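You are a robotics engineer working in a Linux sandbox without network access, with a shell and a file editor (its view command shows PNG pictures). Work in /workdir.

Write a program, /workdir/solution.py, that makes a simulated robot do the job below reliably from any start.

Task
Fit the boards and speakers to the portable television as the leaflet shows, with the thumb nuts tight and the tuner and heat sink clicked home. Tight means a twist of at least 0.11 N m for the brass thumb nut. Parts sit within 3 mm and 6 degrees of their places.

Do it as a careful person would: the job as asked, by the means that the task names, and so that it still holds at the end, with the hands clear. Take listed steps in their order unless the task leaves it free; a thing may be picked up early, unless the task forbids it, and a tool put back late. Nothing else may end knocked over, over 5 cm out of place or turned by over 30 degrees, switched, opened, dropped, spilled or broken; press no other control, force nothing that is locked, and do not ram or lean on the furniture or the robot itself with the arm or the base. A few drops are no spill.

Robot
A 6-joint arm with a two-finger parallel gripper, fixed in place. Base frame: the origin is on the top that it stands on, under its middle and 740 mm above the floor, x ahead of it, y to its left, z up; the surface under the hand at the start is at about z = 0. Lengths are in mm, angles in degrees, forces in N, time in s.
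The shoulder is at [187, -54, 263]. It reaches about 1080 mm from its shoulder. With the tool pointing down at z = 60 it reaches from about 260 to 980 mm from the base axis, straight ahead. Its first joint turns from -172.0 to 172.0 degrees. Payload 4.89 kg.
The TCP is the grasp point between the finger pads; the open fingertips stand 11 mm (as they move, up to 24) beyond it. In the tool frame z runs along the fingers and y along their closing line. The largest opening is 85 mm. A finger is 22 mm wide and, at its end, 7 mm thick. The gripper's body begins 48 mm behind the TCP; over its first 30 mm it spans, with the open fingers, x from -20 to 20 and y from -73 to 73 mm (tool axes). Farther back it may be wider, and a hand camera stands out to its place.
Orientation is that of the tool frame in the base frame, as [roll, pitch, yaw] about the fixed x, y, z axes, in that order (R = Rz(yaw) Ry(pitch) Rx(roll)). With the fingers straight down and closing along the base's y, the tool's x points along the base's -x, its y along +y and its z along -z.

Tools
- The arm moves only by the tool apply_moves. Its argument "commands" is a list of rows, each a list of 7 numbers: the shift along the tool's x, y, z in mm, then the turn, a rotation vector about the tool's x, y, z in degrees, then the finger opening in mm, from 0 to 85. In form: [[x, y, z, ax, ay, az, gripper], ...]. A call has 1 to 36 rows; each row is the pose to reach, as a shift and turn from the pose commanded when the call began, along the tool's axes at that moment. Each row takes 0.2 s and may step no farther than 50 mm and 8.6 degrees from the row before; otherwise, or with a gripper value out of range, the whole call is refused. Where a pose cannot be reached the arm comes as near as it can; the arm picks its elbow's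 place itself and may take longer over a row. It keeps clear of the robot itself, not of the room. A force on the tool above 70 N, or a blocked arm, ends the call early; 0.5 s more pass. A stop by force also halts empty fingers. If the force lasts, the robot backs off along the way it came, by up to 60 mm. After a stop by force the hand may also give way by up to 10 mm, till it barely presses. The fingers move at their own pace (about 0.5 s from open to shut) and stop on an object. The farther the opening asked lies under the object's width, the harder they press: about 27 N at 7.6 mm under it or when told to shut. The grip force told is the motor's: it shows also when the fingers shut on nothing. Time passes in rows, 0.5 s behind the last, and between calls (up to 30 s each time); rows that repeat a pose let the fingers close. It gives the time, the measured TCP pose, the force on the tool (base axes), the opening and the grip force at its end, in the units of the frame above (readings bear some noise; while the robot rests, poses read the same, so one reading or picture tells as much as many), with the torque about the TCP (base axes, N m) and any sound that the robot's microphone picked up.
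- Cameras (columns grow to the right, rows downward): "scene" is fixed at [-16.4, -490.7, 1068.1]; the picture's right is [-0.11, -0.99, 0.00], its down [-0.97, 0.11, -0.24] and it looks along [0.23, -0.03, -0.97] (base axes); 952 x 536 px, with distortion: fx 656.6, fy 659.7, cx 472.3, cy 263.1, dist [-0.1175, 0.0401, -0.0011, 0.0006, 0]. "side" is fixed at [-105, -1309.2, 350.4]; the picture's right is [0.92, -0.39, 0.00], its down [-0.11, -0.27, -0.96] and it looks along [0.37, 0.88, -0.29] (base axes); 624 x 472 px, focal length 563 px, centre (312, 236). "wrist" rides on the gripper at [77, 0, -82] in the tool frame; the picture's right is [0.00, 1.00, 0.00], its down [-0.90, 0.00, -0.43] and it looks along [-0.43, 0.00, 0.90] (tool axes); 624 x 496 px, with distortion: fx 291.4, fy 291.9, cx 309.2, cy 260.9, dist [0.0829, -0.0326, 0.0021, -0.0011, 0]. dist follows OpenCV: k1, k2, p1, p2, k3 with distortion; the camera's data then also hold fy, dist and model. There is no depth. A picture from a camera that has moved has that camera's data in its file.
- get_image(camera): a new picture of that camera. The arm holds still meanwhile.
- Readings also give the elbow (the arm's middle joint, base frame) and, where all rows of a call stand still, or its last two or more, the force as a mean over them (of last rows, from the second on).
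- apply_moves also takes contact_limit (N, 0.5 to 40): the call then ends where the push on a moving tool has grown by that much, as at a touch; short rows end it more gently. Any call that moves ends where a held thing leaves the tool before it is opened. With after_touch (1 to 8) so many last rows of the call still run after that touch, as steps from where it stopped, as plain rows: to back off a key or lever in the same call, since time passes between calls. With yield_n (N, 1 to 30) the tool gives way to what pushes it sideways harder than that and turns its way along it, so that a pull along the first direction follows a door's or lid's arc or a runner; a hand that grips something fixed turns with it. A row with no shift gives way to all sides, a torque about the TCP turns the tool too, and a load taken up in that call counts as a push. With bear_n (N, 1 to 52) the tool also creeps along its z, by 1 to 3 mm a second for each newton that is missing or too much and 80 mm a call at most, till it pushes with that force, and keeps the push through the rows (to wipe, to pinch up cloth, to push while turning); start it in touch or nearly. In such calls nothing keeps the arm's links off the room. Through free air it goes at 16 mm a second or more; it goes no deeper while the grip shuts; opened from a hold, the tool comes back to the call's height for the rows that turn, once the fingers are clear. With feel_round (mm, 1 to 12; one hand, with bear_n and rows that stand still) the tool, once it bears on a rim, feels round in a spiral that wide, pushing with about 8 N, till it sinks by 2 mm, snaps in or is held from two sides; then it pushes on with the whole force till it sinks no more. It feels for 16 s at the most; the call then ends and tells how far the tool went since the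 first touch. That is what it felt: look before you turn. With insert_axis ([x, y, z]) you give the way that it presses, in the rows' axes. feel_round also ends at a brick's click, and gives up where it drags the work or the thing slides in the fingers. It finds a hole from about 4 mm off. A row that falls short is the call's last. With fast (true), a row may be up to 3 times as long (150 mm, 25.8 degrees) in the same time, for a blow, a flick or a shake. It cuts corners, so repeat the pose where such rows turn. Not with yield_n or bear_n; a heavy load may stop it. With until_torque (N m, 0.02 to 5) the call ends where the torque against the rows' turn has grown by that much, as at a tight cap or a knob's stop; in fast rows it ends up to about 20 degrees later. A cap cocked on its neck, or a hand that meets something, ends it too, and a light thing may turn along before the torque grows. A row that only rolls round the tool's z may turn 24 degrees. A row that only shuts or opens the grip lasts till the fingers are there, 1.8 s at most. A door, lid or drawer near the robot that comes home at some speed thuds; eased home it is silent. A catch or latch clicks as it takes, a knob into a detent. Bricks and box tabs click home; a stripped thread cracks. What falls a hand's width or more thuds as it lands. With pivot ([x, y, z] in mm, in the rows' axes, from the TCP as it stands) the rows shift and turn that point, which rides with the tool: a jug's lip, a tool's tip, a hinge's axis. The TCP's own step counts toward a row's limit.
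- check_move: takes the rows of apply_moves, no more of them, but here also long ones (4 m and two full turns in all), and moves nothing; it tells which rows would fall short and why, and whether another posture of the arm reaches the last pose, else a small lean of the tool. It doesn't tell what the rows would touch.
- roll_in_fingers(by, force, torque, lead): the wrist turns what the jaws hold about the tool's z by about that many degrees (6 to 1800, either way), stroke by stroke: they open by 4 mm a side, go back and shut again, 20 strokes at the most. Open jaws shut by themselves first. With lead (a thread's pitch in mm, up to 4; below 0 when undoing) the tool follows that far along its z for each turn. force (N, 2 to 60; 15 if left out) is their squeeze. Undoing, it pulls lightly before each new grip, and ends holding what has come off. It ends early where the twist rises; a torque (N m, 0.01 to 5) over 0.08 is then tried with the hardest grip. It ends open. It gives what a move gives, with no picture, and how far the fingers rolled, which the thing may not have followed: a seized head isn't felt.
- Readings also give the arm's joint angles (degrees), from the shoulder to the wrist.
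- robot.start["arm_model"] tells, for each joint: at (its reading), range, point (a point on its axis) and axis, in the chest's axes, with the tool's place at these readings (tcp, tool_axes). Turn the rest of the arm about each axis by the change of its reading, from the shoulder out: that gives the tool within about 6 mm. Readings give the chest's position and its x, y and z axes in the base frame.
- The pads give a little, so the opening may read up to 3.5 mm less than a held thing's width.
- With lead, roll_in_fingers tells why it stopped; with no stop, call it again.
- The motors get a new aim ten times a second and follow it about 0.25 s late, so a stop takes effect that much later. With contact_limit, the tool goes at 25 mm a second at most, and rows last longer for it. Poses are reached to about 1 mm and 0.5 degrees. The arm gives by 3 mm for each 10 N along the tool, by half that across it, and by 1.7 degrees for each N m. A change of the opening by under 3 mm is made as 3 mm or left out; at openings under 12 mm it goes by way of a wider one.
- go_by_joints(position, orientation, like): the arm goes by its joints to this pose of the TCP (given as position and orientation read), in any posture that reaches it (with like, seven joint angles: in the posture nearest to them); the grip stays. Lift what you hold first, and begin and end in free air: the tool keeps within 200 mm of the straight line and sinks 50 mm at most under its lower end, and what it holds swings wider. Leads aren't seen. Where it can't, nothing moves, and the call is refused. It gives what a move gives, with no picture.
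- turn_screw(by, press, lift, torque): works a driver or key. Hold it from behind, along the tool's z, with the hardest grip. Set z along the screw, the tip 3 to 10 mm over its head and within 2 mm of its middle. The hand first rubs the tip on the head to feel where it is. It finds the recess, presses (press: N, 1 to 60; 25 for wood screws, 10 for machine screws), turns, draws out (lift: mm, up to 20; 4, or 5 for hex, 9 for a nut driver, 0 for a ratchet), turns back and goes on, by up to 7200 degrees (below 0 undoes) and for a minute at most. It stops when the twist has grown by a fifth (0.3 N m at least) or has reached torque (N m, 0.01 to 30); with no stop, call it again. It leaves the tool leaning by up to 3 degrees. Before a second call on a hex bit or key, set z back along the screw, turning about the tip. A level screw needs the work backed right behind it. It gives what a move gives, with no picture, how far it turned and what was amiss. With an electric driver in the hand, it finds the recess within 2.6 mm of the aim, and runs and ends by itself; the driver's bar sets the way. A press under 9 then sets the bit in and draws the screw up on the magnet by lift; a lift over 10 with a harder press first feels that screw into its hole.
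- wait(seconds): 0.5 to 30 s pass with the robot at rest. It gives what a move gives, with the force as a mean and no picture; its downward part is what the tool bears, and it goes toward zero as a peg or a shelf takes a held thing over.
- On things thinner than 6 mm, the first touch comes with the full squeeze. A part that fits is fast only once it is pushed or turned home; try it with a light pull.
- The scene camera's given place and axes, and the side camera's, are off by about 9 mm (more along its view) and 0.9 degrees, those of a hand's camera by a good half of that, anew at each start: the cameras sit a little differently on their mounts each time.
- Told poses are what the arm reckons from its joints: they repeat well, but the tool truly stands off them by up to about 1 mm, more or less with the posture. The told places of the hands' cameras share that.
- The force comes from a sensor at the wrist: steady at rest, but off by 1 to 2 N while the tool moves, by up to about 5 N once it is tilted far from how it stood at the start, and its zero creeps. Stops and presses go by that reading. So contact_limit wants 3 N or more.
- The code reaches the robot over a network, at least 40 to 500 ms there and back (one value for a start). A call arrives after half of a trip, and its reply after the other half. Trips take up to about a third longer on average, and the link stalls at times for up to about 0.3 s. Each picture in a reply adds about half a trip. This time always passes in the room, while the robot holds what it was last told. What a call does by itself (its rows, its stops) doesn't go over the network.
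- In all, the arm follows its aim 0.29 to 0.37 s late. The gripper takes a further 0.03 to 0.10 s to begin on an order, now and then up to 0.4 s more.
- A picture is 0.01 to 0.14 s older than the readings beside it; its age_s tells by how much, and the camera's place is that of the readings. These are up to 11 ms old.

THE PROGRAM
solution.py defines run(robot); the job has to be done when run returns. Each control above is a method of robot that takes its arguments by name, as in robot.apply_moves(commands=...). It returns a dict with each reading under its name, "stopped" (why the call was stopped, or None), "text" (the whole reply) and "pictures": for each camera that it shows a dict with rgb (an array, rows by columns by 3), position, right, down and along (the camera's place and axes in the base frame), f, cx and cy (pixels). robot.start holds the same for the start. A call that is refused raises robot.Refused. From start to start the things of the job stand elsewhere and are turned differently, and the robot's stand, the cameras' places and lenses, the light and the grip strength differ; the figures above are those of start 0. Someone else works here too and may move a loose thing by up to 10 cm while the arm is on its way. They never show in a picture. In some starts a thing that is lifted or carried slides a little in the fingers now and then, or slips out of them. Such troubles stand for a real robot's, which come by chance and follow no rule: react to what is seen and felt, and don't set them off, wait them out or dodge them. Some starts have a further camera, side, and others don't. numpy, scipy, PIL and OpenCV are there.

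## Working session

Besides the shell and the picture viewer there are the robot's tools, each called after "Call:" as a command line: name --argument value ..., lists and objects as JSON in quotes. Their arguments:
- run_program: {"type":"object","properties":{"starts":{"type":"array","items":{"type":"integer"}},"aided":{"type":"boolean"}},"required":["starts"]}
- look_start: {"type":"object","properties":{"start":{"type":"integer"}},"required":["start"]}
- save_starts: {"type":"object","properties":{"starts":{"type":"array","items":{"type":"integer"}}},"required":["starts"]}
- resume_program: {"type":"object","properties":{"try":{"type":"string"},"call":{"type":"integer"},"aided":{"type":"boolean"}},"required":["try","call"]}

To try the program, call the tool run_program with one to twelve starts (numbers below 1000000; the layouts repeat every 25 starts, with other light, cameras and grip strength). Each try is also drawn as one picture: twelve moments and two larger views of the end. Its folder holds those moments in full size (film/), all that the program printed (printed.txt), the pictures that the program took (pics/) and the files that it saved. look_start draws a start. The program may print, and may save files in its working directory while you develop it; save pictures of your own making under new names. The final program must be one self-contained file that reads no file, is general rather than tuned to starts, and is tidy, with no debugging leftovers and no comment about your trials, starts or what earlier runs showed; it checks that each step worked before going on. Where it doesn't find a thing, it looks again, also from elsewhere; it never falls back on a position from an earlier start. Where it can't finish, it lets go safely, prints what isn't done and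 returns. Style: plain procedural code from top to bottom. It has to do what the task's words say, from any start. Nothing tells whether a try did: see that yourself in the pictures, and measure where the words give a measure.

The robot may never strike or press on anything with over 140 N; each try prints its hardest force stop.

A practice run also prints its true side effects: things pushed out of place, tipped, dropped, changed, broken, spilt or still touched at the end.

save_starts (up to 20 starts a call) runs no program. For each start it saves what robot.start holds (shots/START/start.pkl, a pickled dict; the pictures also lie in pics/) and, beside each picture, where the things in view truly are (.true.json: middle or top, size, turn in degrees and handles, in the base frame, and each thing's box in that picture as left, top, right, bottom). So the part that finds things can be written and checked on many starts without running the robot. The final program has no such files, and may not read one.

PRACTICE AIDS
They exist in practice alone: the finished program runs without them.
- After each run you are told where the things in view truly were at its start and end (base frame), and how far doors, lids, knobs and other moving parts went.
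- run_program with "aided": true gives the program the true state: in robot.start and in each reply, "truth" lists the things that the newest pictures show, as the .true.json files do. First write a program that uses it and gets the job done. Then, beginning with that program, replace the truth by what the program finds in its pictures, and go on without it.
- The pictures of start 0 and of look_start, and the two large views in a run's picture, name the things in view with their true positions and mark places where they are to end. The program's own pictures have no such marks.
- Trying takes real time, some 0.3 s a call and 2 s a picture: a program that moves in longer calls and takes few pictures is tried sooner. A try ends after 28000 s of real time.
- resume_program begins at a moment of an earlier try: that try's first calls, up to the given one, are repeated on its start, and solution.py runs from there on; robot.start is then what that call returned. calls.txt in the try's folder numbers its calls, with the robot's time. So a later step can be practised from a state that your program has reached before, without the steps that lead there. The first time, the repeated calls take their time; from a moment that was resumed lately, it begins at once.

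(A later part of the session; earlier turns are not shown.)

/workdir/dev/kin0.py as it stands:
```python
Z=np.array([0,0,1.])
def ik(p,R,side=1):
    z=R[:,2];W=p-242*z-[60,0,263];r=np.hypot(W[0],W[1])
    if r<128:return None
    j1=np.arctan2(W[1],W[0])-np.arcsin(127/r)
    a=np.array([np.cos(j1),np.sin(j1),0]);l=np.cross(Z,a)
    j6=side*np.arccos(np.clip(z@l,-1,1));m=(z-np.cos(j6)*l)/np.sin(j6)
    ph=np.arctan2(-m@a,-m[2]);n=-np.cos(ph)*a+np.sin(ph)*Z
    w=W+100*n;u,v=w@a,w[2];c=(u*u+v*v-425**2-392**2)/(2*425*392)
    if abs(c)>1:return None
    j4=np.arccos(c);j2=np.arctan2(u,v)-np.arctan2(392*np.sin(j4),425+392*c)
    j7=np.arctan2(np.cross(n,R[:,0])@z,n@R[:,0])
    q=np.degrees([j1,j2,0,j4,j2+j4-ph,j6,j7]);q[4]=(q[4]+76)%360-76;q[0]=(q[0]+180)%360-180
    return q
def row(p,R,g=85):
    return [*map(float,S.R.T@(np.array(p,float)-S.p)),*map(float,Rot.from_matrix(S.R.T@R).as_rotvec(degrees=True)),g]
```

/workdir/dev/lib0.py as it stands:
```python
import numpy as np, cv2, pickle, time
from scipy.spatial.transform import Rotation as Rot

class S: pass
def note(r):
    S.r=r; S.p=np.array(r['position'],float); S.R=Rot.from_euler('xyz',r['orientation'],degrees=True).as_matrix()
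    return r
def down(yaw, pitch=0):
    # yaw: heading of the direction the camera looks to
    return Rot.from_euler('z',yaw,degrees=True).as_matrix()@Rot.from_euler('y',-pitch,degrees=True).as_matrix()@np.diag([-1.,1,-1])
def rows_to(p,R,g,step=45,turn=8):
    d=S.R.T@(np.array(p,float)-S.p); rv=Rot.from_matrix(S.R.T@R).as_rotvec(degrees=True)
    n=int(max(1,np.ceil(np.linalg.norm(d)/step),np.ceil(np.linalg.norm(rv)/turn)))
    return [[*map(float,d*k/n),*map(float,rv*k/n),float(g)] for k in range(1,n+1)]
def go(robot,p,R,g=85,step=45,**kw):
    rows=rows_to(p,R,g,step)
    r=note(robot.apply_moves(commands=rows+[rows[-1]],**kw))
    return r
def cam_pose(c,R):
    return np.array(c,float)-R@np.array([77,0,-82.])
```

Call:
run_program --starts '[0]'

```text
start 0: the program ran to its end; ended at 24 s after 52 calls; force stops 0; side effects: none; picture: runs/006_start0/film.png
truly, at the start (base frame, mm): white spacer middle [198.0, -813.0, 6.0], turned -177.0 degrees; blue bush middle [41.0, -798.0, 5.0], turned 176.0 degrees; white spacer middle [145.0, -792.0, 6.0], turned -52.0 degrees; blue bush middle [64.0, -655.0, 5.0], turned -121.0 degrees; white spacer middle [173.0, -682.0, 6.0], turned -92.0 degrees; blue bush middle [73.0, -570.0, 5.0], turned 80.0 degrees; white spacer middle [104.0, -631.0, 6.0], turned -170.0 degrees; blue bush middle [108.0, -876.0, 5.0], turned -144.0 degrees; slim speaker middle [411.0, -191.0, 12.0], turned 164.0 degrees; slim speaker middle [316.0, -737.0, 12.0], turned 166.0 degrees; brown supply board middle [232.0, -180.0, 28.0], turned 0.0 degrees; green signal board middle [232.0, -90.0, 23.0], turned 0.0 degrees; brass thumb nut middle [324.0, -799.0, 7.0], turned -24.0 degrees; brass thumb nut middle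 [280.0, -801.0, 7.0], turned -101.0 degrees; brass thumb nut middle [239.0, -671.0, 7.0], turned -133.0 degrees; brass thumb nut middle [383.0, -846.0, 7.0], turned -92.0 degrees
truly, at the end (base frame, mm): white spacer middle [198.0, -813.0, 6.0], turned -177.0 degrees; blue bush middle [41.0, -798.0, 5.0], turned 176.0 degrees; white spacer middle [145.0, -792.0, 6.0], turned -52.0 degrees; blue bush middle [64.0, -655.0, 5.0], turned -121.0 degrees; white spacer middle [173.0, -682.0, 6.0], turned -92.0 degrees; blue bush middle [73.0, -570.0, 5.0], turned 80.0 degrees; white spacer middle [104.0, -631.0, 6.0], turned -170.0 degrees; blue bush middle [108.0, -876.0, 5.0], turned -144.0 degrees; slim speaker middle [411.0, -191.0, 12.0], turned 164.0 degrees; slim speaker middle [316.0, -737.0, 12.0], turned 166.0 degrees; brown supply board middle [232.0, -180.0, 28.0], turned 0.0 degrees; green signal board middle [232.0, -90.0, 23.0], turned 0.0 degrees; brass thumb nut middle [324.0, -799.0, 7.0], turned -24.0 degrees; brass thumb nut middle [280.0, -801.0, 7.0], turned -101.0 degrees; brass thumb nut middle [239.0, -671.0, 7.0], turned -133.0 degrees; brass thumb nut middle [383.0, -846.0, 7.0], turned -92.0 degrees
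hort by 72.0 mm and 0.0 degrees; no clear posture reaches the last pose from here; it does with the tool turned by [0.0, 15.0, 0.0] degrees about the base axes)
-1 90 330 [-36.  27.   0. 131. -23. -90.  54.] every row is in reach
-1 90 300 [-41.  24.   0. 136. -20. -90.  49.] every row is in reach
-1 90 270 [-47.  22.   0. 141. -17. -90.  43.] every row is in reach
-1 90 250 [-53.  20.   0. 145. -15. -90.  37.] every row is in reach
-1 90 232 [-59.  19.   0. 149. -12. -90.  31.] would fall short: row 2, 3 (row 2: the arm would meet the robot's body; short by 15.0 mm and 0.0 degrees; no clear posture reaches the last pose from here; it does with the tool turned by [-11.0, 11.0, 0.0] degrees about the base axes)
-1 90 210 [-70.  17.   0. 153.  -9. -90.  20.] would fall short: row 2, 3 (row 2: the arm would meet the robot's body; short by 39.0 mm and 0.0 degrees; no clear posture reaches the last pose from here; it does with the tool turned by [-21.0, 21.0, 0.0] degrees about the base axes)
-1 90 190 [-86.  16.   0. 159.  -5. -90.   4.] would fall short: row 2, 3 (row 2: the arm would meet the robot's body; short by 58.0 mm and 0.0 degrees; no clear posture reaches the last pose from here)
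-1 -90 330 [ -36.   27.    0.  131.  -23.  -90. -126.] every row is in reach
-1 -90 300 [ -41.   24.    0.  136.  -20.  -90. -131.] every row is in reach
-1 -90 270 [ -47.   22.    0.  141.  -17.  -90. -137.] every row is in reach
-1 -90 250 [ -53.   20.    0.  145.  -15.  -90. -143.] would fall short: row 2, 3 (row 2: the arm would meet the robot's body; short by 10.0 mm and 0.0 degrees; another posture of the arm reaches the last pose)
-1 -90 232 [ -59.   19.    0.  149.  -12.  -90. -149.] would fall short: row 2, 3 (row 2: the arm would meet the robot's body; short by 35.0 mm and 0.0 degrees; no clear posture reaches the last pose from here; it does with the tool turned by [0.0, 15.0, 0.0] degrees about the base axes)
-1 -90 210 [ -70.   17.    0.  153.   -9.  -90. -160.] would fall short: row 2, 3 (row 2: the arm would meet the robot's body; short by 59.0 mm and 0.0 degrees; no clear posture reaches the last pose from here; it does with the tool turned by [0.0, 30.0, 0.0] degrees about the base axes)
-1 -90 190 [ -86.   16.    0.  159.   -5.  -90. -176.] would fall short: row 2, 3 (row 2: the arm would meet the robot's body; short by 80.0 mm and 0.0 degrees; no clear posture reaches the last pose from here)
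dict_keys(['stopped', 'text', 'would fall short', 'pictures'])
```

```bash
cd /workdir; cat runs/006*/printed.txt | cut -c1-420
```

```text
[-112.18367533   13.73389228    0.           88.13873229  101.87262457
   90.         -112.28367533] [-112.9, 13.5, 0.0, 88.4, 102.0, 90.0, -112.9]
fine [400.0, -201.1, 250.6] [-180.0, 0.0, 180.0]
fine [400.2, -200.3, 249.3] [-180.0, 0.0, -179.9]
fine [400.2, -200.2, 250.6] [180.0, 0.0, 179.5]
fine [399.4, -199.2, 249.4] [-180.0, 0.0, -179.9]
step 0.2 [399.4, -199.2, 249.3] [-180.0, 0.0, -179.9]
step 0.2 [399.4, -199.2, 249.4] [-180.0, 0.0, -179.9]
step 0.2 [399.4, -199.2, 249.4] [-180.0, 0.0, -179.9]
step 0.5 [398.4, -199.9, 249.5] [-180.0, 0.0, -180.0]
step -0.3 [398.4, -199.9, 249.5] [-180.0, 0.0, -179.9]
step -0.3 [399.3, -199.1, 249.2] [-180.0, 0.0, -179.9]
wait [399.3, -199.1, 249.2] [-180.0, 0.0, -179.9] [-0.2, -0.1, 0.2]
wait [399.3, -199.1, 249.2] [-180.0, 0.0, -179.9] [-0.2, 0.1, 0.5]
wait [399.3, -199.1, 249.2] [-180.0, 0.0, -179.9] [-0.1, -0.1, 0.5]
1 0 330 [-36.  15.   0. 160. 176.  90. -36.] would fall short: row 3 (row 3: the arm would meet the robot's body; short by 35.0 mm and 0.0 degrees; no clear posture reaches the last pose from here; it does with the tool turned by [-11.0, 11.0, 0.0] degrees about the base axes)
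1 0 300 [-41.  15.   0. 165. 180.  90. -41.] would fall short: row 3 (row 3: the arm would meet the robot's body; short by 95.0 mm and 0.0 degrees; another posture of the arm reaches the last pose)
1 0 270 [-47.  16.   0. 171. 187.  90. -47.] would fall short: row 3 (row 3: the arm would meet the robot's body; short by 123.0 mm and 0.0 degrees; another posture of the arm reaches the last pose)
1 0 250 [-53.  21.   0. 175. 196.  90. -53.] would fall short: row 2, 3 (row 2: the arm would meet the robot's body; short by 11.0 mm and 0.0 degrees; no clear posture reaches the last pose from here; it does with the tool turned by [-11.0, 11.0, 0.0] degrees about the base axes)
1 0 232 None would fall short: row 2, 3 (row 2: the arm would meet the robot's body; short by 33.0 mm and 0.0 degrees; no clear posture reaches the last pose from here; it does with the tool turned by [0.0, 15.0, 0.0] degrees about the base axes)
1 0 210 None would fall short: row 2, 3 (row 2: the arm would meet the robot's body; short by 56.0 mm and 0.0 degrees; no clear posture reaches the last pose from here)
1 0 190 [ -86. -120.    0.  174.   54.   90.  -86.] would fall short: row 2, 3 (row 2: the arm would meet the robot's body; short by 76.0 mm and 0.0 degrees; no clear posture reaches the last pose from here)
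1 90 330 [ -36.   15.    0.  160.  176.   90. -126.] would fall short: row 3 (row 3: the arm would meet the robot's body; short by 35.0 mm and 0.0 degrees; no clear posture reaches the last pose from here; it does with the tool turned by [0.0, -15.0, 0.0] degrees about the base axes)
1 90 300 [ -41.   15.    0.  165.  180.   90. -131.] would fall short: row 3 (row 3: the arm would meet the robot's body; short by 95.0 mm and 0.0 degrees; another posture of the arm reaches the last pose)
1 90 270 [ -47.   16.    0.  171.  187.   90. -137.] would fall short: row 3 (row 3: the arm would meet the robot's body; short by 123.0 mm and 0.0 degrees; another posture of the arm reaches the last pose)
1 90 250 [ -53.   21.    0.  175.  196.   90. -143.] would fall short: row 3 (row 3: the arm would meet the robot's body; short by 156.0 mm and 0.0 degrees; another posture of the arm reaches the last pose)
1 90 232 None would fall short: row 2, 3 (row 2: the arm would meet the robot's body; short by 22.0 mm and 0.0 degrees; no clear posture reaches the last pose from here; it does with the tool turned by [-11.0, 11.0, 0.0] degrees about the base axes)
1 90 210 None would fall short: row 2, 3 (row 2: the arm would meet the robot's body; short by 44.0 mm and 0.0 degrees; no clear posture reaches the last pose from here; it does with the tool turned by [-21.0, 21.0, 0.0] degrees about the base axes)
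1 90 190 [ -86. -120.    0.  174.   54.   90. -176.] would fall short: row 2, 3 (row 2: the arm would meet the robot's body; short by 63.0 mm and 0.0 degrees; no clear posture reaches the last pose from here)
dict_keys(['stopped', 'text', 'would fall short', 'pictures'])
[-49.24690946  16.95773543   0.          99.9695836  -63.07268097
 -90.         -49.24690946]
t: 22.8
position: [399.5, -199.7, 250.1]
orientation: [-179.9, -0.1, -0.1]
contact_force: [-0.5, 0.0, 0.2]
ft_torque: [0.0, -0.02, 0.0]
opening: 85.0
finger_force: 0.1
joint angles: [-50.5, 16.6, 0.0, 100.5, -62.9, -89.8, -50.4]
elbow: [142.8, -89.0, 670.0]
chest position: [-0.1, 0.0, 263.0]
chest axes: [[1.0, 0.0, 0.0], [0.0, 1.0, 0.0], [0.0, 0.0, 1.0]]
-1 180 330 [-36.  27.   0. 131. -23. -90. -36.] every row is in reach
-1 180 300 [-41.  24.   0. 136. -20. -90. -41.] every row is in reach
-1 180 270 [-47.  22.   0. 141. -17. -90. -47.] every row is in reach
-1 180 250 [-53.  20.   0. 145. -15. -90. -53.] would fall short: row 2, 3 (row 2: the arm would meet the robot's body; short by 5.0 mm and 0.0 degrees; another posture of the arm reaches the last pose)
-1 180 232 [-59.  19.   0. 149. -12. -90. -59.] would fall short: row 2, 3 (row 2: the arm would meet the robot's body; short by 28.0 mm and 0.0 degrees; no clear posture reaches the last pose from here; it does with the tool turned by [15.0, 0.0, 0.0] degrees about the base axes)
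-1 180 210 [-70.  17.   0. 153.  -9. -90. -70.] would fall short: row 2, 3 (row 2: the arm would meet the robot's body; short by 51.0 mm and 0.0 degrees; no clear posture reaches the last pose from here; it does with the tool turned by [-11.0, 11.0, 0.0] degrees about the base axes)
-1 180 190 [-86.  16.   0. 159.  -5. -90. -86.] would fall short: row 2, 3 (row 2: the arm would meet the robot's body; short by 72.0 mm and 0.0 degrees; no clear posture reaches the last pose from here; it does with the tool turned by [0.0, 15.0, 0.0] degrees about the base axes)
-1 90 330 [-36.  27.   0. 131. -23. -90.  54.] every row is in reach
-1 90 300 [-41.  24.   0. 136. -20. -90.  49.] every row is in reach
-1 90 270 [-47.  22.   0. 141. -17. -90.  43.] every row is in reach
-1 90 250 [-53.  20.   0. 145. -15. -90.  37.] every row is in reach
-1 90 232 [-59.  19.   0. 149. -12. -90.  31.] would fall short: row 2, 3 (row 2: the arm would meet the robot's body; short by 15.0 mm and 0.0 degrees; no clear posture reaches the last pose from here; it does with the tool turned by [-11.0, 11.0, 0.0] degrees about the base axes)
-1 90 210 [-70.  17.   0. 153.  -9. -90.  20.] would fall short: row 2, 3 (row 2: the arm would meet the robot's body; short by 39.0 mm and 0.0 degrees; no clear posture reaches the last pose from here; it does with the tool turned by [-21.0, 21.0, 0.0] degrees about the base axes)
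-1 90 190 [-86.  16.   0. 159.  -5. -90.   4.] would fall short: row 2, 3 (row 2: the arm would meet the robot's body; short by 58.0 mm and 0.0 degrees; no clear posture reaches the last pose from here)
-1 -90 330 [ -36.   27.    0.  131.  -23.  -90. -126.] every row is in reach
-1 -90 300 [ -41.   24.    0.  136.  -20.  -90. -131.] every row is in reach
-1 -90 270 [ -47.   22.    0.  141.  -17.  -90. -137.] every row is in reach
-1 -90 250 [ -53.   20.    0.  145.  -15.  -90. -143.] would fall short: row 2, 3 (row 2: the arm would meet the robot's body; short by 10.0 mm and 0.0 degrees; another posture of the arm reaches the last pose)
-1 -90 232 [ -59.   19.    0.  149.  -12.  -90. -149.] would fall short: row 2, 3 (row 2: the arm would meet the robot's body; short by 35.0 mm and 0.0 degrees; no clear posture reaches the last pose from here; it does with the tool turned by [0.0, 15.0, 0.0] degrees about the base axes)
-1 -90 210 [ -70.   17.    0.  153.   -9.  -90. -160.] would fall short: row 2, 3 (row 2: the arm would meet the robot's body; short by 59.0 mm and 0.0 degrees; no clear posture reaches the last pose from here; it does with the tool turned by [0.0, 30.0, 0.0] degrees about the base axes)
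-1 -90 190 [ -86.   16.    0.  159.   -5.  -90. -176.] would fall short: row 2, 3 (row 2: the arm would meet the robot's body; short by 80.0 mm and 0.0 degrees; no clear posture reaches the last pose from here)
dict_keys(['stopped', 'text', 'would fall short', 'pictures'])
```

```bash
cd /workdir && cat > dev/e4.py <<'EOF'
def run(robot):
    note(robot.start)
    go(robot,[300,-450,150],down(0))
    p0=S.p.copy();R0=S.R.copy()
    cum=np.zeros(3)
    def show(tag,r):
        print(tag,np.round(cum,2),np.round(R0.T@(S.p-p0)-cum,2),np.round(Rot.from_matrix(R0.T@S.R).as_rotvec(degrees=True),2),r['joint angles'])
    for ax in (0,2):
        for d in [.25]*12+[-.25]*12:
            v=np.zeros(3);v[ax]=d;cum=cum+v
            show('s',note(robot.apply_moves(commands=[[*v,0,0,0,85]])))
    rng=np.random.default_rng(0)
    for mode in ('up','side','rand','slow'):
        for k in range(8):
            v=np.r_[rng.uniform(-1,1,2),0];cum=cum+v
            if mode=='up': rows=[v+[0,0,-10],v+[0,0,-10],v,v]
            if mode=='side': rows=[v+[4,4,0],v+[4,4,0],v,v]
            if mode=='rand': e=rng.normal(size=3)*10;rows=[v+e,v+e,v,v]
            if mode=='slow': rows=[v+[0,0,-10]]+[v+[0,0,-z] for z in (10,8,6,4,3,2,1,.5,0,0)]
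            show(mode,note(robot.apply_moves(commands=[[*map(float,w),0,0,0,85] for w in rows])))
EOF
cat dev/lib0.py dev/kin0.py dev/e4.py > solution.py
```

```text
(no output)
```

Call:
run_program --starts '[0,1]'

```text
start 0: the program ran to its end; ended at 101 s after 81 calls; force stops 0; side effects: none; picture: runs/007_start0/film.png
truly, at the start (base frame, mm): white spacer middle [198.0, -813.0, 6.0], turned -177.0 degrees; blue bush middle [41.0, -798.0, 5.0], turned 176.0 degrees; white spacer middle [145.0, -792.0, 6.0], turned -52.0 degrees; blue bush middle [64.0, -655.0, 5.0], turned -121.0 degrees; white spacer middle [173.0, -682.0, 6.0], turned -92.0 degrees; blue bush middle [73.0, -570.0, 5.0], turned 80.0 degrees; white spacer middle [104.0, -631.0, 6.0], turned -170.0 degrees; blue bush middle [108.0, -876.0, 5.0], turned -144.0 degrees; slim speaker middle [411.0, -191.0, 12.0], turned 164.0 degrees; slim speaker middle [316.0, -737.0, 12.0], turned 166.0 degrees; brown supply board middle [232.0, -180.0, 28.0], turned 0.0 degrees; green signal board middle [232.0, -90.0, 23.0], turned 0.0 degrees; brass thumb nut middle [324.0, -799.0, 7.0], turned -24.0 degrees; brass thumb nut middle [280.0, -801.0, 7.0], turned -101.0 degrees; brass thumb nut middle [239.0, -671.0, 7.0], turned -133.0 degrees; brass thumb nut middle [383.0, -846.0, 7.0], turned -92.0 degrees
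truly, at the end (base frame, mm): white spacer middle [198.0, -813.0, 6.0], turned -177.0 degrees; blue bush middle [41.0, -798.0, 5.0], turned 176.0 degrees; white spacer middle [145.0, -792.0, 6.0], turned -52.0 degrees; blue bush middle [64.0, -655.0, 5.0], turned -121.0 degrees; white spacer middle [173.0, -682.0, 6.0], turned -92.0 degrees; blue bush middle [73.0, -570.0, 5.0], turned 80.0 degrees; white spacer middle [104.0, -631.0, 6.0], turned -170.0 degrees; blue bush middle [108.0, -876.0, 5.0], turned -144.0 degrees; slim speaker middle [411.0, -191.0, 12.0], turned 164.0 degrees; slim speaker middle [316.0, -737.0, 12.0], turned 166.0 degrees; brown supply board middle [232.0, -180.0, 28.0], turned 0.0 degrees; green signal board middle [232.0, -90.0, 23.0], turned 0.0 degrees; brass thumb nut middle [324.0, -799.0, 7.0], turned -24.0 degrees; brass thumb nut middle [280.0, -801.0, 7.0], turned -101.0 degrees; brass thumb nut middle [239.0, -671.0, 7.0], turned -133.0 degrees; brass thumb nut middle [383.0, -846.0, 7.0], turned -92.0 degrees
71 -0.15  0.2 ] [0. 0. 0.] [-77.5, 16.1, 0.0, 119.4, 135.5, 90.0, -77.5]
side [ 2.82 -1.77  0.  ] [0.49 0.07 0.1 ] [0. 0. 0.] [-77.5, 16.0, 0.0, 119.5, 135.5, 90.0, -77.6]
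side [ 2.41 -1.92  0.  ] [ 0.19 -0.07  0.1 ] [0. 0. 0.] [-77.5, 16.1, 0.0, 119.3, 135.4, 90.0, -77.5]
side [ 1.47 -2.67  0.  ] [0.63 0.08 0.1 ] [0. 0. 0.] [-77.4, 16.2, 0.0, 119.2, 135.4, 90.0, -77.5]
side [ 1.81 -2.38  0.  ] [ 0.39 -0.12  0.1 ] [0. 0. 0.] [-77.5, 16.2, 0.0, 119.2, 135.4, 90.0, -77.5]
side [ 2.04 -2.61  0.  ] [0.36 0.11 0.1 ] [0. 0. 0.] [-77.5, 16.2, 0.0, 119.2, 135.4, 90.0, -77.5]
side [ 3.04 -1.65  0.  ] [ 0.17 -0.05  0.  ] [0. 0. 0.] [-77.5, 16.0, 0.0, 119.4, 135.4, 90.0, -77.6]
side [ 3.41 -1.35  0.  ] [ 0.19 -0.05  0.  ] [0. 0. 0.] [-77.6, 16.0, 0.0, 119.5, 135.5, 90.0, -77.6]
side [ 3.79 -1.57  0.  ] [-0.08 -0.12  0.8 ] [0. 0. 0.] [-77.6, 16.1, 0.0, 119.5, 135.6, 90.0, -77.7]
rand [ 3.06 -1.13  0.  ] [ 0.05 -0.27  0.5 ] [0. 0. 0.] [-77.5, 16.1, 0.0, 119.5, 135.6, 90.0, -77.6]
rand [ 3.83 -0.26  0.  ] [ 0.47 -0.13 -0.2 ] [0. 0. 0.] [-77.6, 15.8, 0.0, 119.7, 135.6, 90.0, -77.7]
rand [ 4.02 -0.58  0.  ] [ 0.38 -0.11  0.6 ] [0. 0. 0.] [-77.7, 15.9, 0.0, 119.7, 135.7, 90.0, -77.7]
rand [ 4.27 -1.41  0.  ] [-0.37 -0.28  0.8 ] [0. 0. 0.] [-77.6, 16.1, 0.0, 119.5, 135.6, 90.0, -77.7]
rand [ 5.02 -2.3   0.  ] [ 0.48 -0.69  0.5 ] [0. 0. 0.] [-77.8, 16.1, 0.0, 119.5, 135.6, 90.0, -77.9]
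rand [ 5.62 -2.84  0.  ] [ 0.39 -0.15 -0.3 ] [0. 0. 0.] [-77.9, 16.0, 0.0, 119.5, 135.5, 90.0, -78.0]
rand [ 4.8  -2.68  0.  ] [ 0.21  0.18 -0.2 ] [0. 0. 0.] [-77.8, 16.0, 0.0, 119.5, 135.5, 90.0, -77.8]
rand [ 5.68 -2.95  0.  ] [ 0.02 -0.04  0.8 ] [0. 0. 0.] [-77.9, 16.1, 0.0, 119.5, 135.6, 90.0, -77.9]
slow [ 5.56 -2.04  0.  ] [ 0.34 -0.55  0.6 ] [0. 0. 0.] [-77.9, 16.0, 0.0, 119.6, 135.6, 90.0, -77.9]
slow [ 5.56 -2.19  0.  ] [ 0.44 -0.3  -0.4 ] [0. 0. 0.] [-77.9, 15.9, 0.0, 119.5, 135.4, 90.0, -77.9]
slow [ 5.8 -1.2  0. ] [ 0.   -0.09  0.7 ] [0. 0. 0.] [-77.8, 15.9, 0.0, 119.8, 135.7, 90.0, -77.9]
slow [ 6.7  -1.28  0.  ] [0.3  0.39 0.  ] [0. 0. 0.] [-78.0, 15.8, 0.0, 119.8, 135.6, 90.0, -78.0]
slow [ 7.22 -1.28  0.  ] [ 0.59 -0.11 -0.3 ] [0. 0. 0.] [-78.1, 15.7, 0.0, 119.8, 135.5, 90.0, -78.1]
slow [ 7.27 -0.71  0.  ] [ 0.53  0.12 -0.2 ] [0. 0. 0.] [-78.1, 15.6, 0.0, 120.0, 135.6, 90.0, -78.1]
slow [ 7.1  -0.24  0.  ] [ 1.   -0.25  0.6 ] [0. 0. 0.] [-78.1, 15.7, 0.0, 120.0, 135.7, 90.0, -78.1]
slow [7.53 0.62 0.  ] [0.47 0.29 0.5 ] [0. 0. 0.] [-78.0, 15.6, 0.0, 120.2, 135.8, 90.0, -78.1]

start 1: the program ran to its end; ended at 112 s after 81 calls; force stops 0; side effects: none; picture: runs/007_start1/film.png
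truly, at the start (base frame, mm): white spacer middle [439.0, -286.0, 6.0], turned 89.0 degrees; blue bush middle [627.0, -261.0, 5.0], turned -102.0 degrees; white spacer middle [763.0, -471.0, 6.0], turned 19.0 degrees; blue bush middle [442.0, -346.0, 5.0], turned -175.0 degrees; white spacer middle [660.0, -295.0, 6.0], turned 11.0 degrees; blue bush middle [636.0, -503.0, 5.0], turned -163.0 degrees; white spacer middle [486.0, -305.0, 6.0], turned -39.0 degrees; blue bush middle [574.0, -290.0, 5.0], turned -131.0 degrees; slim speaker middle [372.0, 327.0, 12.0], turned -61.0 degrees; slim speaker middle [792.0, -183.0, 12.0], turned -44.0 degrees; brown supply board middle [291.0, 107.0, 28.0], turned 45.0 degrees; green signal board middle [228.0, 171.0, 23.0], turned 45.0 degrees; brass thumb nut middle [848.0, -81.0, 7.0], turned 82.0 degrees; brass thumb nut middle [695.0, -241.0, 7.0], turned 95.0 degrees; brass thumb nut middle [636.0, -208.0, 7.0], turned -78.0 degrees; brass thumb nut middle [689.0, -172.0, 7.0], turned 131.0 degrees
truly, at the end (base frame, mm): white spacer middle [439.0, -286.0, 6.0], turned 89.0 degrees; blue bush middle [627.0, -261.0, 5.0], turned -102.0 degrees; white spacer middle [763.0, -471.0, 6.0], turned 19.0 degrees; blue bush middle [442.0, -346.0, 5.0], turned -175.0 degrees; white spacer middle [660.0, -295.0, 6.0], turned 11.0 degrees; blue bush middle [636.0, -503.0, 5.0], turned -163.0 degrees; white spacer middle [486.0, -305.0, 6.0], turned -39.0 degrees; blue bush middle [574.0, -290.0, 5.0], turned -131.0 degrees; slim speaker middle [372.0, 327.0, 12.0], turned -61.0 degrees; slim speaker middle [792.0, -183.0, 12.0], turned -44.0 degrees; brown supply board middle [291.0, 107.0, 28.0], turned 45.0 degrees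; green signal board middle [228.0, 171.0, 23.0], turned 45.0 degrees; brass thumb nut middle [848.0, -81.0, 7.0], turned 82.0 degrees; brass thumb nut middle [695.0, -241.0, 7.0], turned 95.0 degrees; brass thumb nut middle [636.0, -208.0, 7.0], turned -78.0 degrees; brass thumb nut middle [689.0, -172.0, 7.0], turned 131.0 degrees
6.1, 0.0, 119.4, 135.5, 90.0, -77.4]
side [ 2.82 -1.77  0.  ] [-0.42  0.57 -0.2 ] [0. 0. 0.] [-77.5, 16.0, 0.0, 119.5, 135.6, 90.0, -77.5]
side [ 2.41 -1.92  0.  ] [-0.21  0.42 -0.2 ] [0. 0. 0.] [-77.5, 16.0, 0.0, 119.5, 135.5, 90.0, -77.5]
side [ 1.47 -2.67  0.  ] [-0.67  0.27  0.  ] [0. 0. 0.] [-77.4, 16.2, 0.0, 119.2, 135.5, 90.0, -77.4]
side [ 1.81 -2.38  0.  ] [-0.91 -0.02  0.  ] [0. 0. 0.] [-77.4, 16.2, 0.0, 119.2, 135.5, 90.0, -77.4]
side [ 2.04 -2.61  0.  ] [-0.74  0.61 -0.1 ] [0. 0. 0.] [-77.5, 16.1, 0.0, 119.3, 135.5, 90.0, -77.5]
side [ 3.04 -1.65  0.  ] [-0.54  0.15  0.1 ] [0. 0. 0.] [-77.6, 16.0, 0.0, 119.5, 135.5, 90.0, -77.6]
side [ 3.41 -1.35  0.  ] [-0.91  0.45 -0.1 ] [0. 0. 0.] [-77.6, 15.9, 0.0, 119.6, 135.6, 90.0, -77.6]
side [ 3.79 -1.57  0.  ] [-0.79  0.17 -0.1 ] [0. 0. 0.] [-77.6, 15.9, 0.0, 119.6, 135.6, 90.0, -77.6]
rand [ 3.06 -1.13  0.  ] [-0.56  0.43 -0.2 ] [0. 0. 0.] [-77.6, 15.9, 0.0, 119.6, 135.6, 90.0, -77.6]
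rand [ 3.83 -0.26  0.  ] [-0.13  0.36 -0.3 ] [ 0.1 -0.   0. ] [-77.6, 15.8, 0.0, 119.8, 135.6, 90.0, -77.6]
rand [ 4.02 -0.58  0.  ] [-0.62 -0.12 -0.4 ] [ 0.1 -0.   0. ] [-77.7, 15.8, 0.0, 119.6, 135.5, 90.0, -77.6]
rand [ 4.27 -1.41  0.  ] [-0.57  0.61 -0.3 ] [0. 0. 0.] [-77.7, 15.8, 0.0, 119.7, 135.5, 90.0, -77.7]
rand [ 5.02 -2.3   0.  ] [-0.12  0.1  -0.1 ] [0. 0. 0.] [-77.9, 16.0, 0.0, 119.6, 135.6, 90.0, -77.9]
rand [ 5.62 -2.84  0.  ] [-0.32  0.54 -0.5 ] [0. 0. 0.] [-77.9, 15.9, 0.0, 119.6, 135.5, 90.0, -77.9]
rand [ 4.8  -2.68  0.  ] [-0.3  -0.22 -0.3 ] [ 0.1 -0.   0. ] [-77.8, 16.0, 0.0, 119.5, 135.5, 90.0, -77.8]
rand [ 5.68 -2.95  0.  ] [-0.88  0.45 -0.6 ] [-0.  -0.1  0. ] [-77.9, 15.9, 0.0, 119.5, 135.5, 90.0, -77.9]
slow [ 5.56 -2.04  0.  ] [-0.56  0.64 -0.3 ] [0. 0. 0.] [-77.8, 15.8, 0.0, 119.7, 135.6, 90.0, -77.8]
slow [ 5.56 -2.19  0.  ] [-0.56  0.79  0.2 ] [0. 0. 0.] [-77.8, 15.9, 0.0, 119.7, 135.6, 90.0, -77.8]
slow [ 5.8 -1.2  0. ] [-0.6  0.7 -0.3] [0. 0. 0.] [-77.9, 15.8, 0.0, 119.8, 135.6, 90.0, -77.8]
slow [ 6.7  -1.28  0.  ] [-0.4   0.58 -0.4 ] [0. 0. 0.] [-78.0, 15.7, 0.0, 119.9, 135.6, 90.0, -78.0]
slow [ 7.22 -1.28  0.  ] [-0.92  0.48 -0.5 ] [0. 0. 0.] [-78.0, 15.7, 0.0, 119.9, 135.6, 90.0, -78.0]
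slow [ 7.27 -0.71  0.  ] [-0.67  0.81 -0.6 ] [0. 0. 0.] [-78.0, 15.6, 0.0, 120.0, 135.6, 90.0, -78.0]
slow [ 7.1  -0.24  0.  ] [-0.4   0.44 -0.2 ] [0. 0. 0.] [-78.0, 15.6, 0.0, 120.0, 135.7, 90.0, -78.0]
slow [7.53 0.62 0.  ] [-0.53  0.68 -0.3 ] [0. 0. 0.] [-78.0, 15.5, 0.0, 120.2, 135.7, 90.0, -78.0]
```

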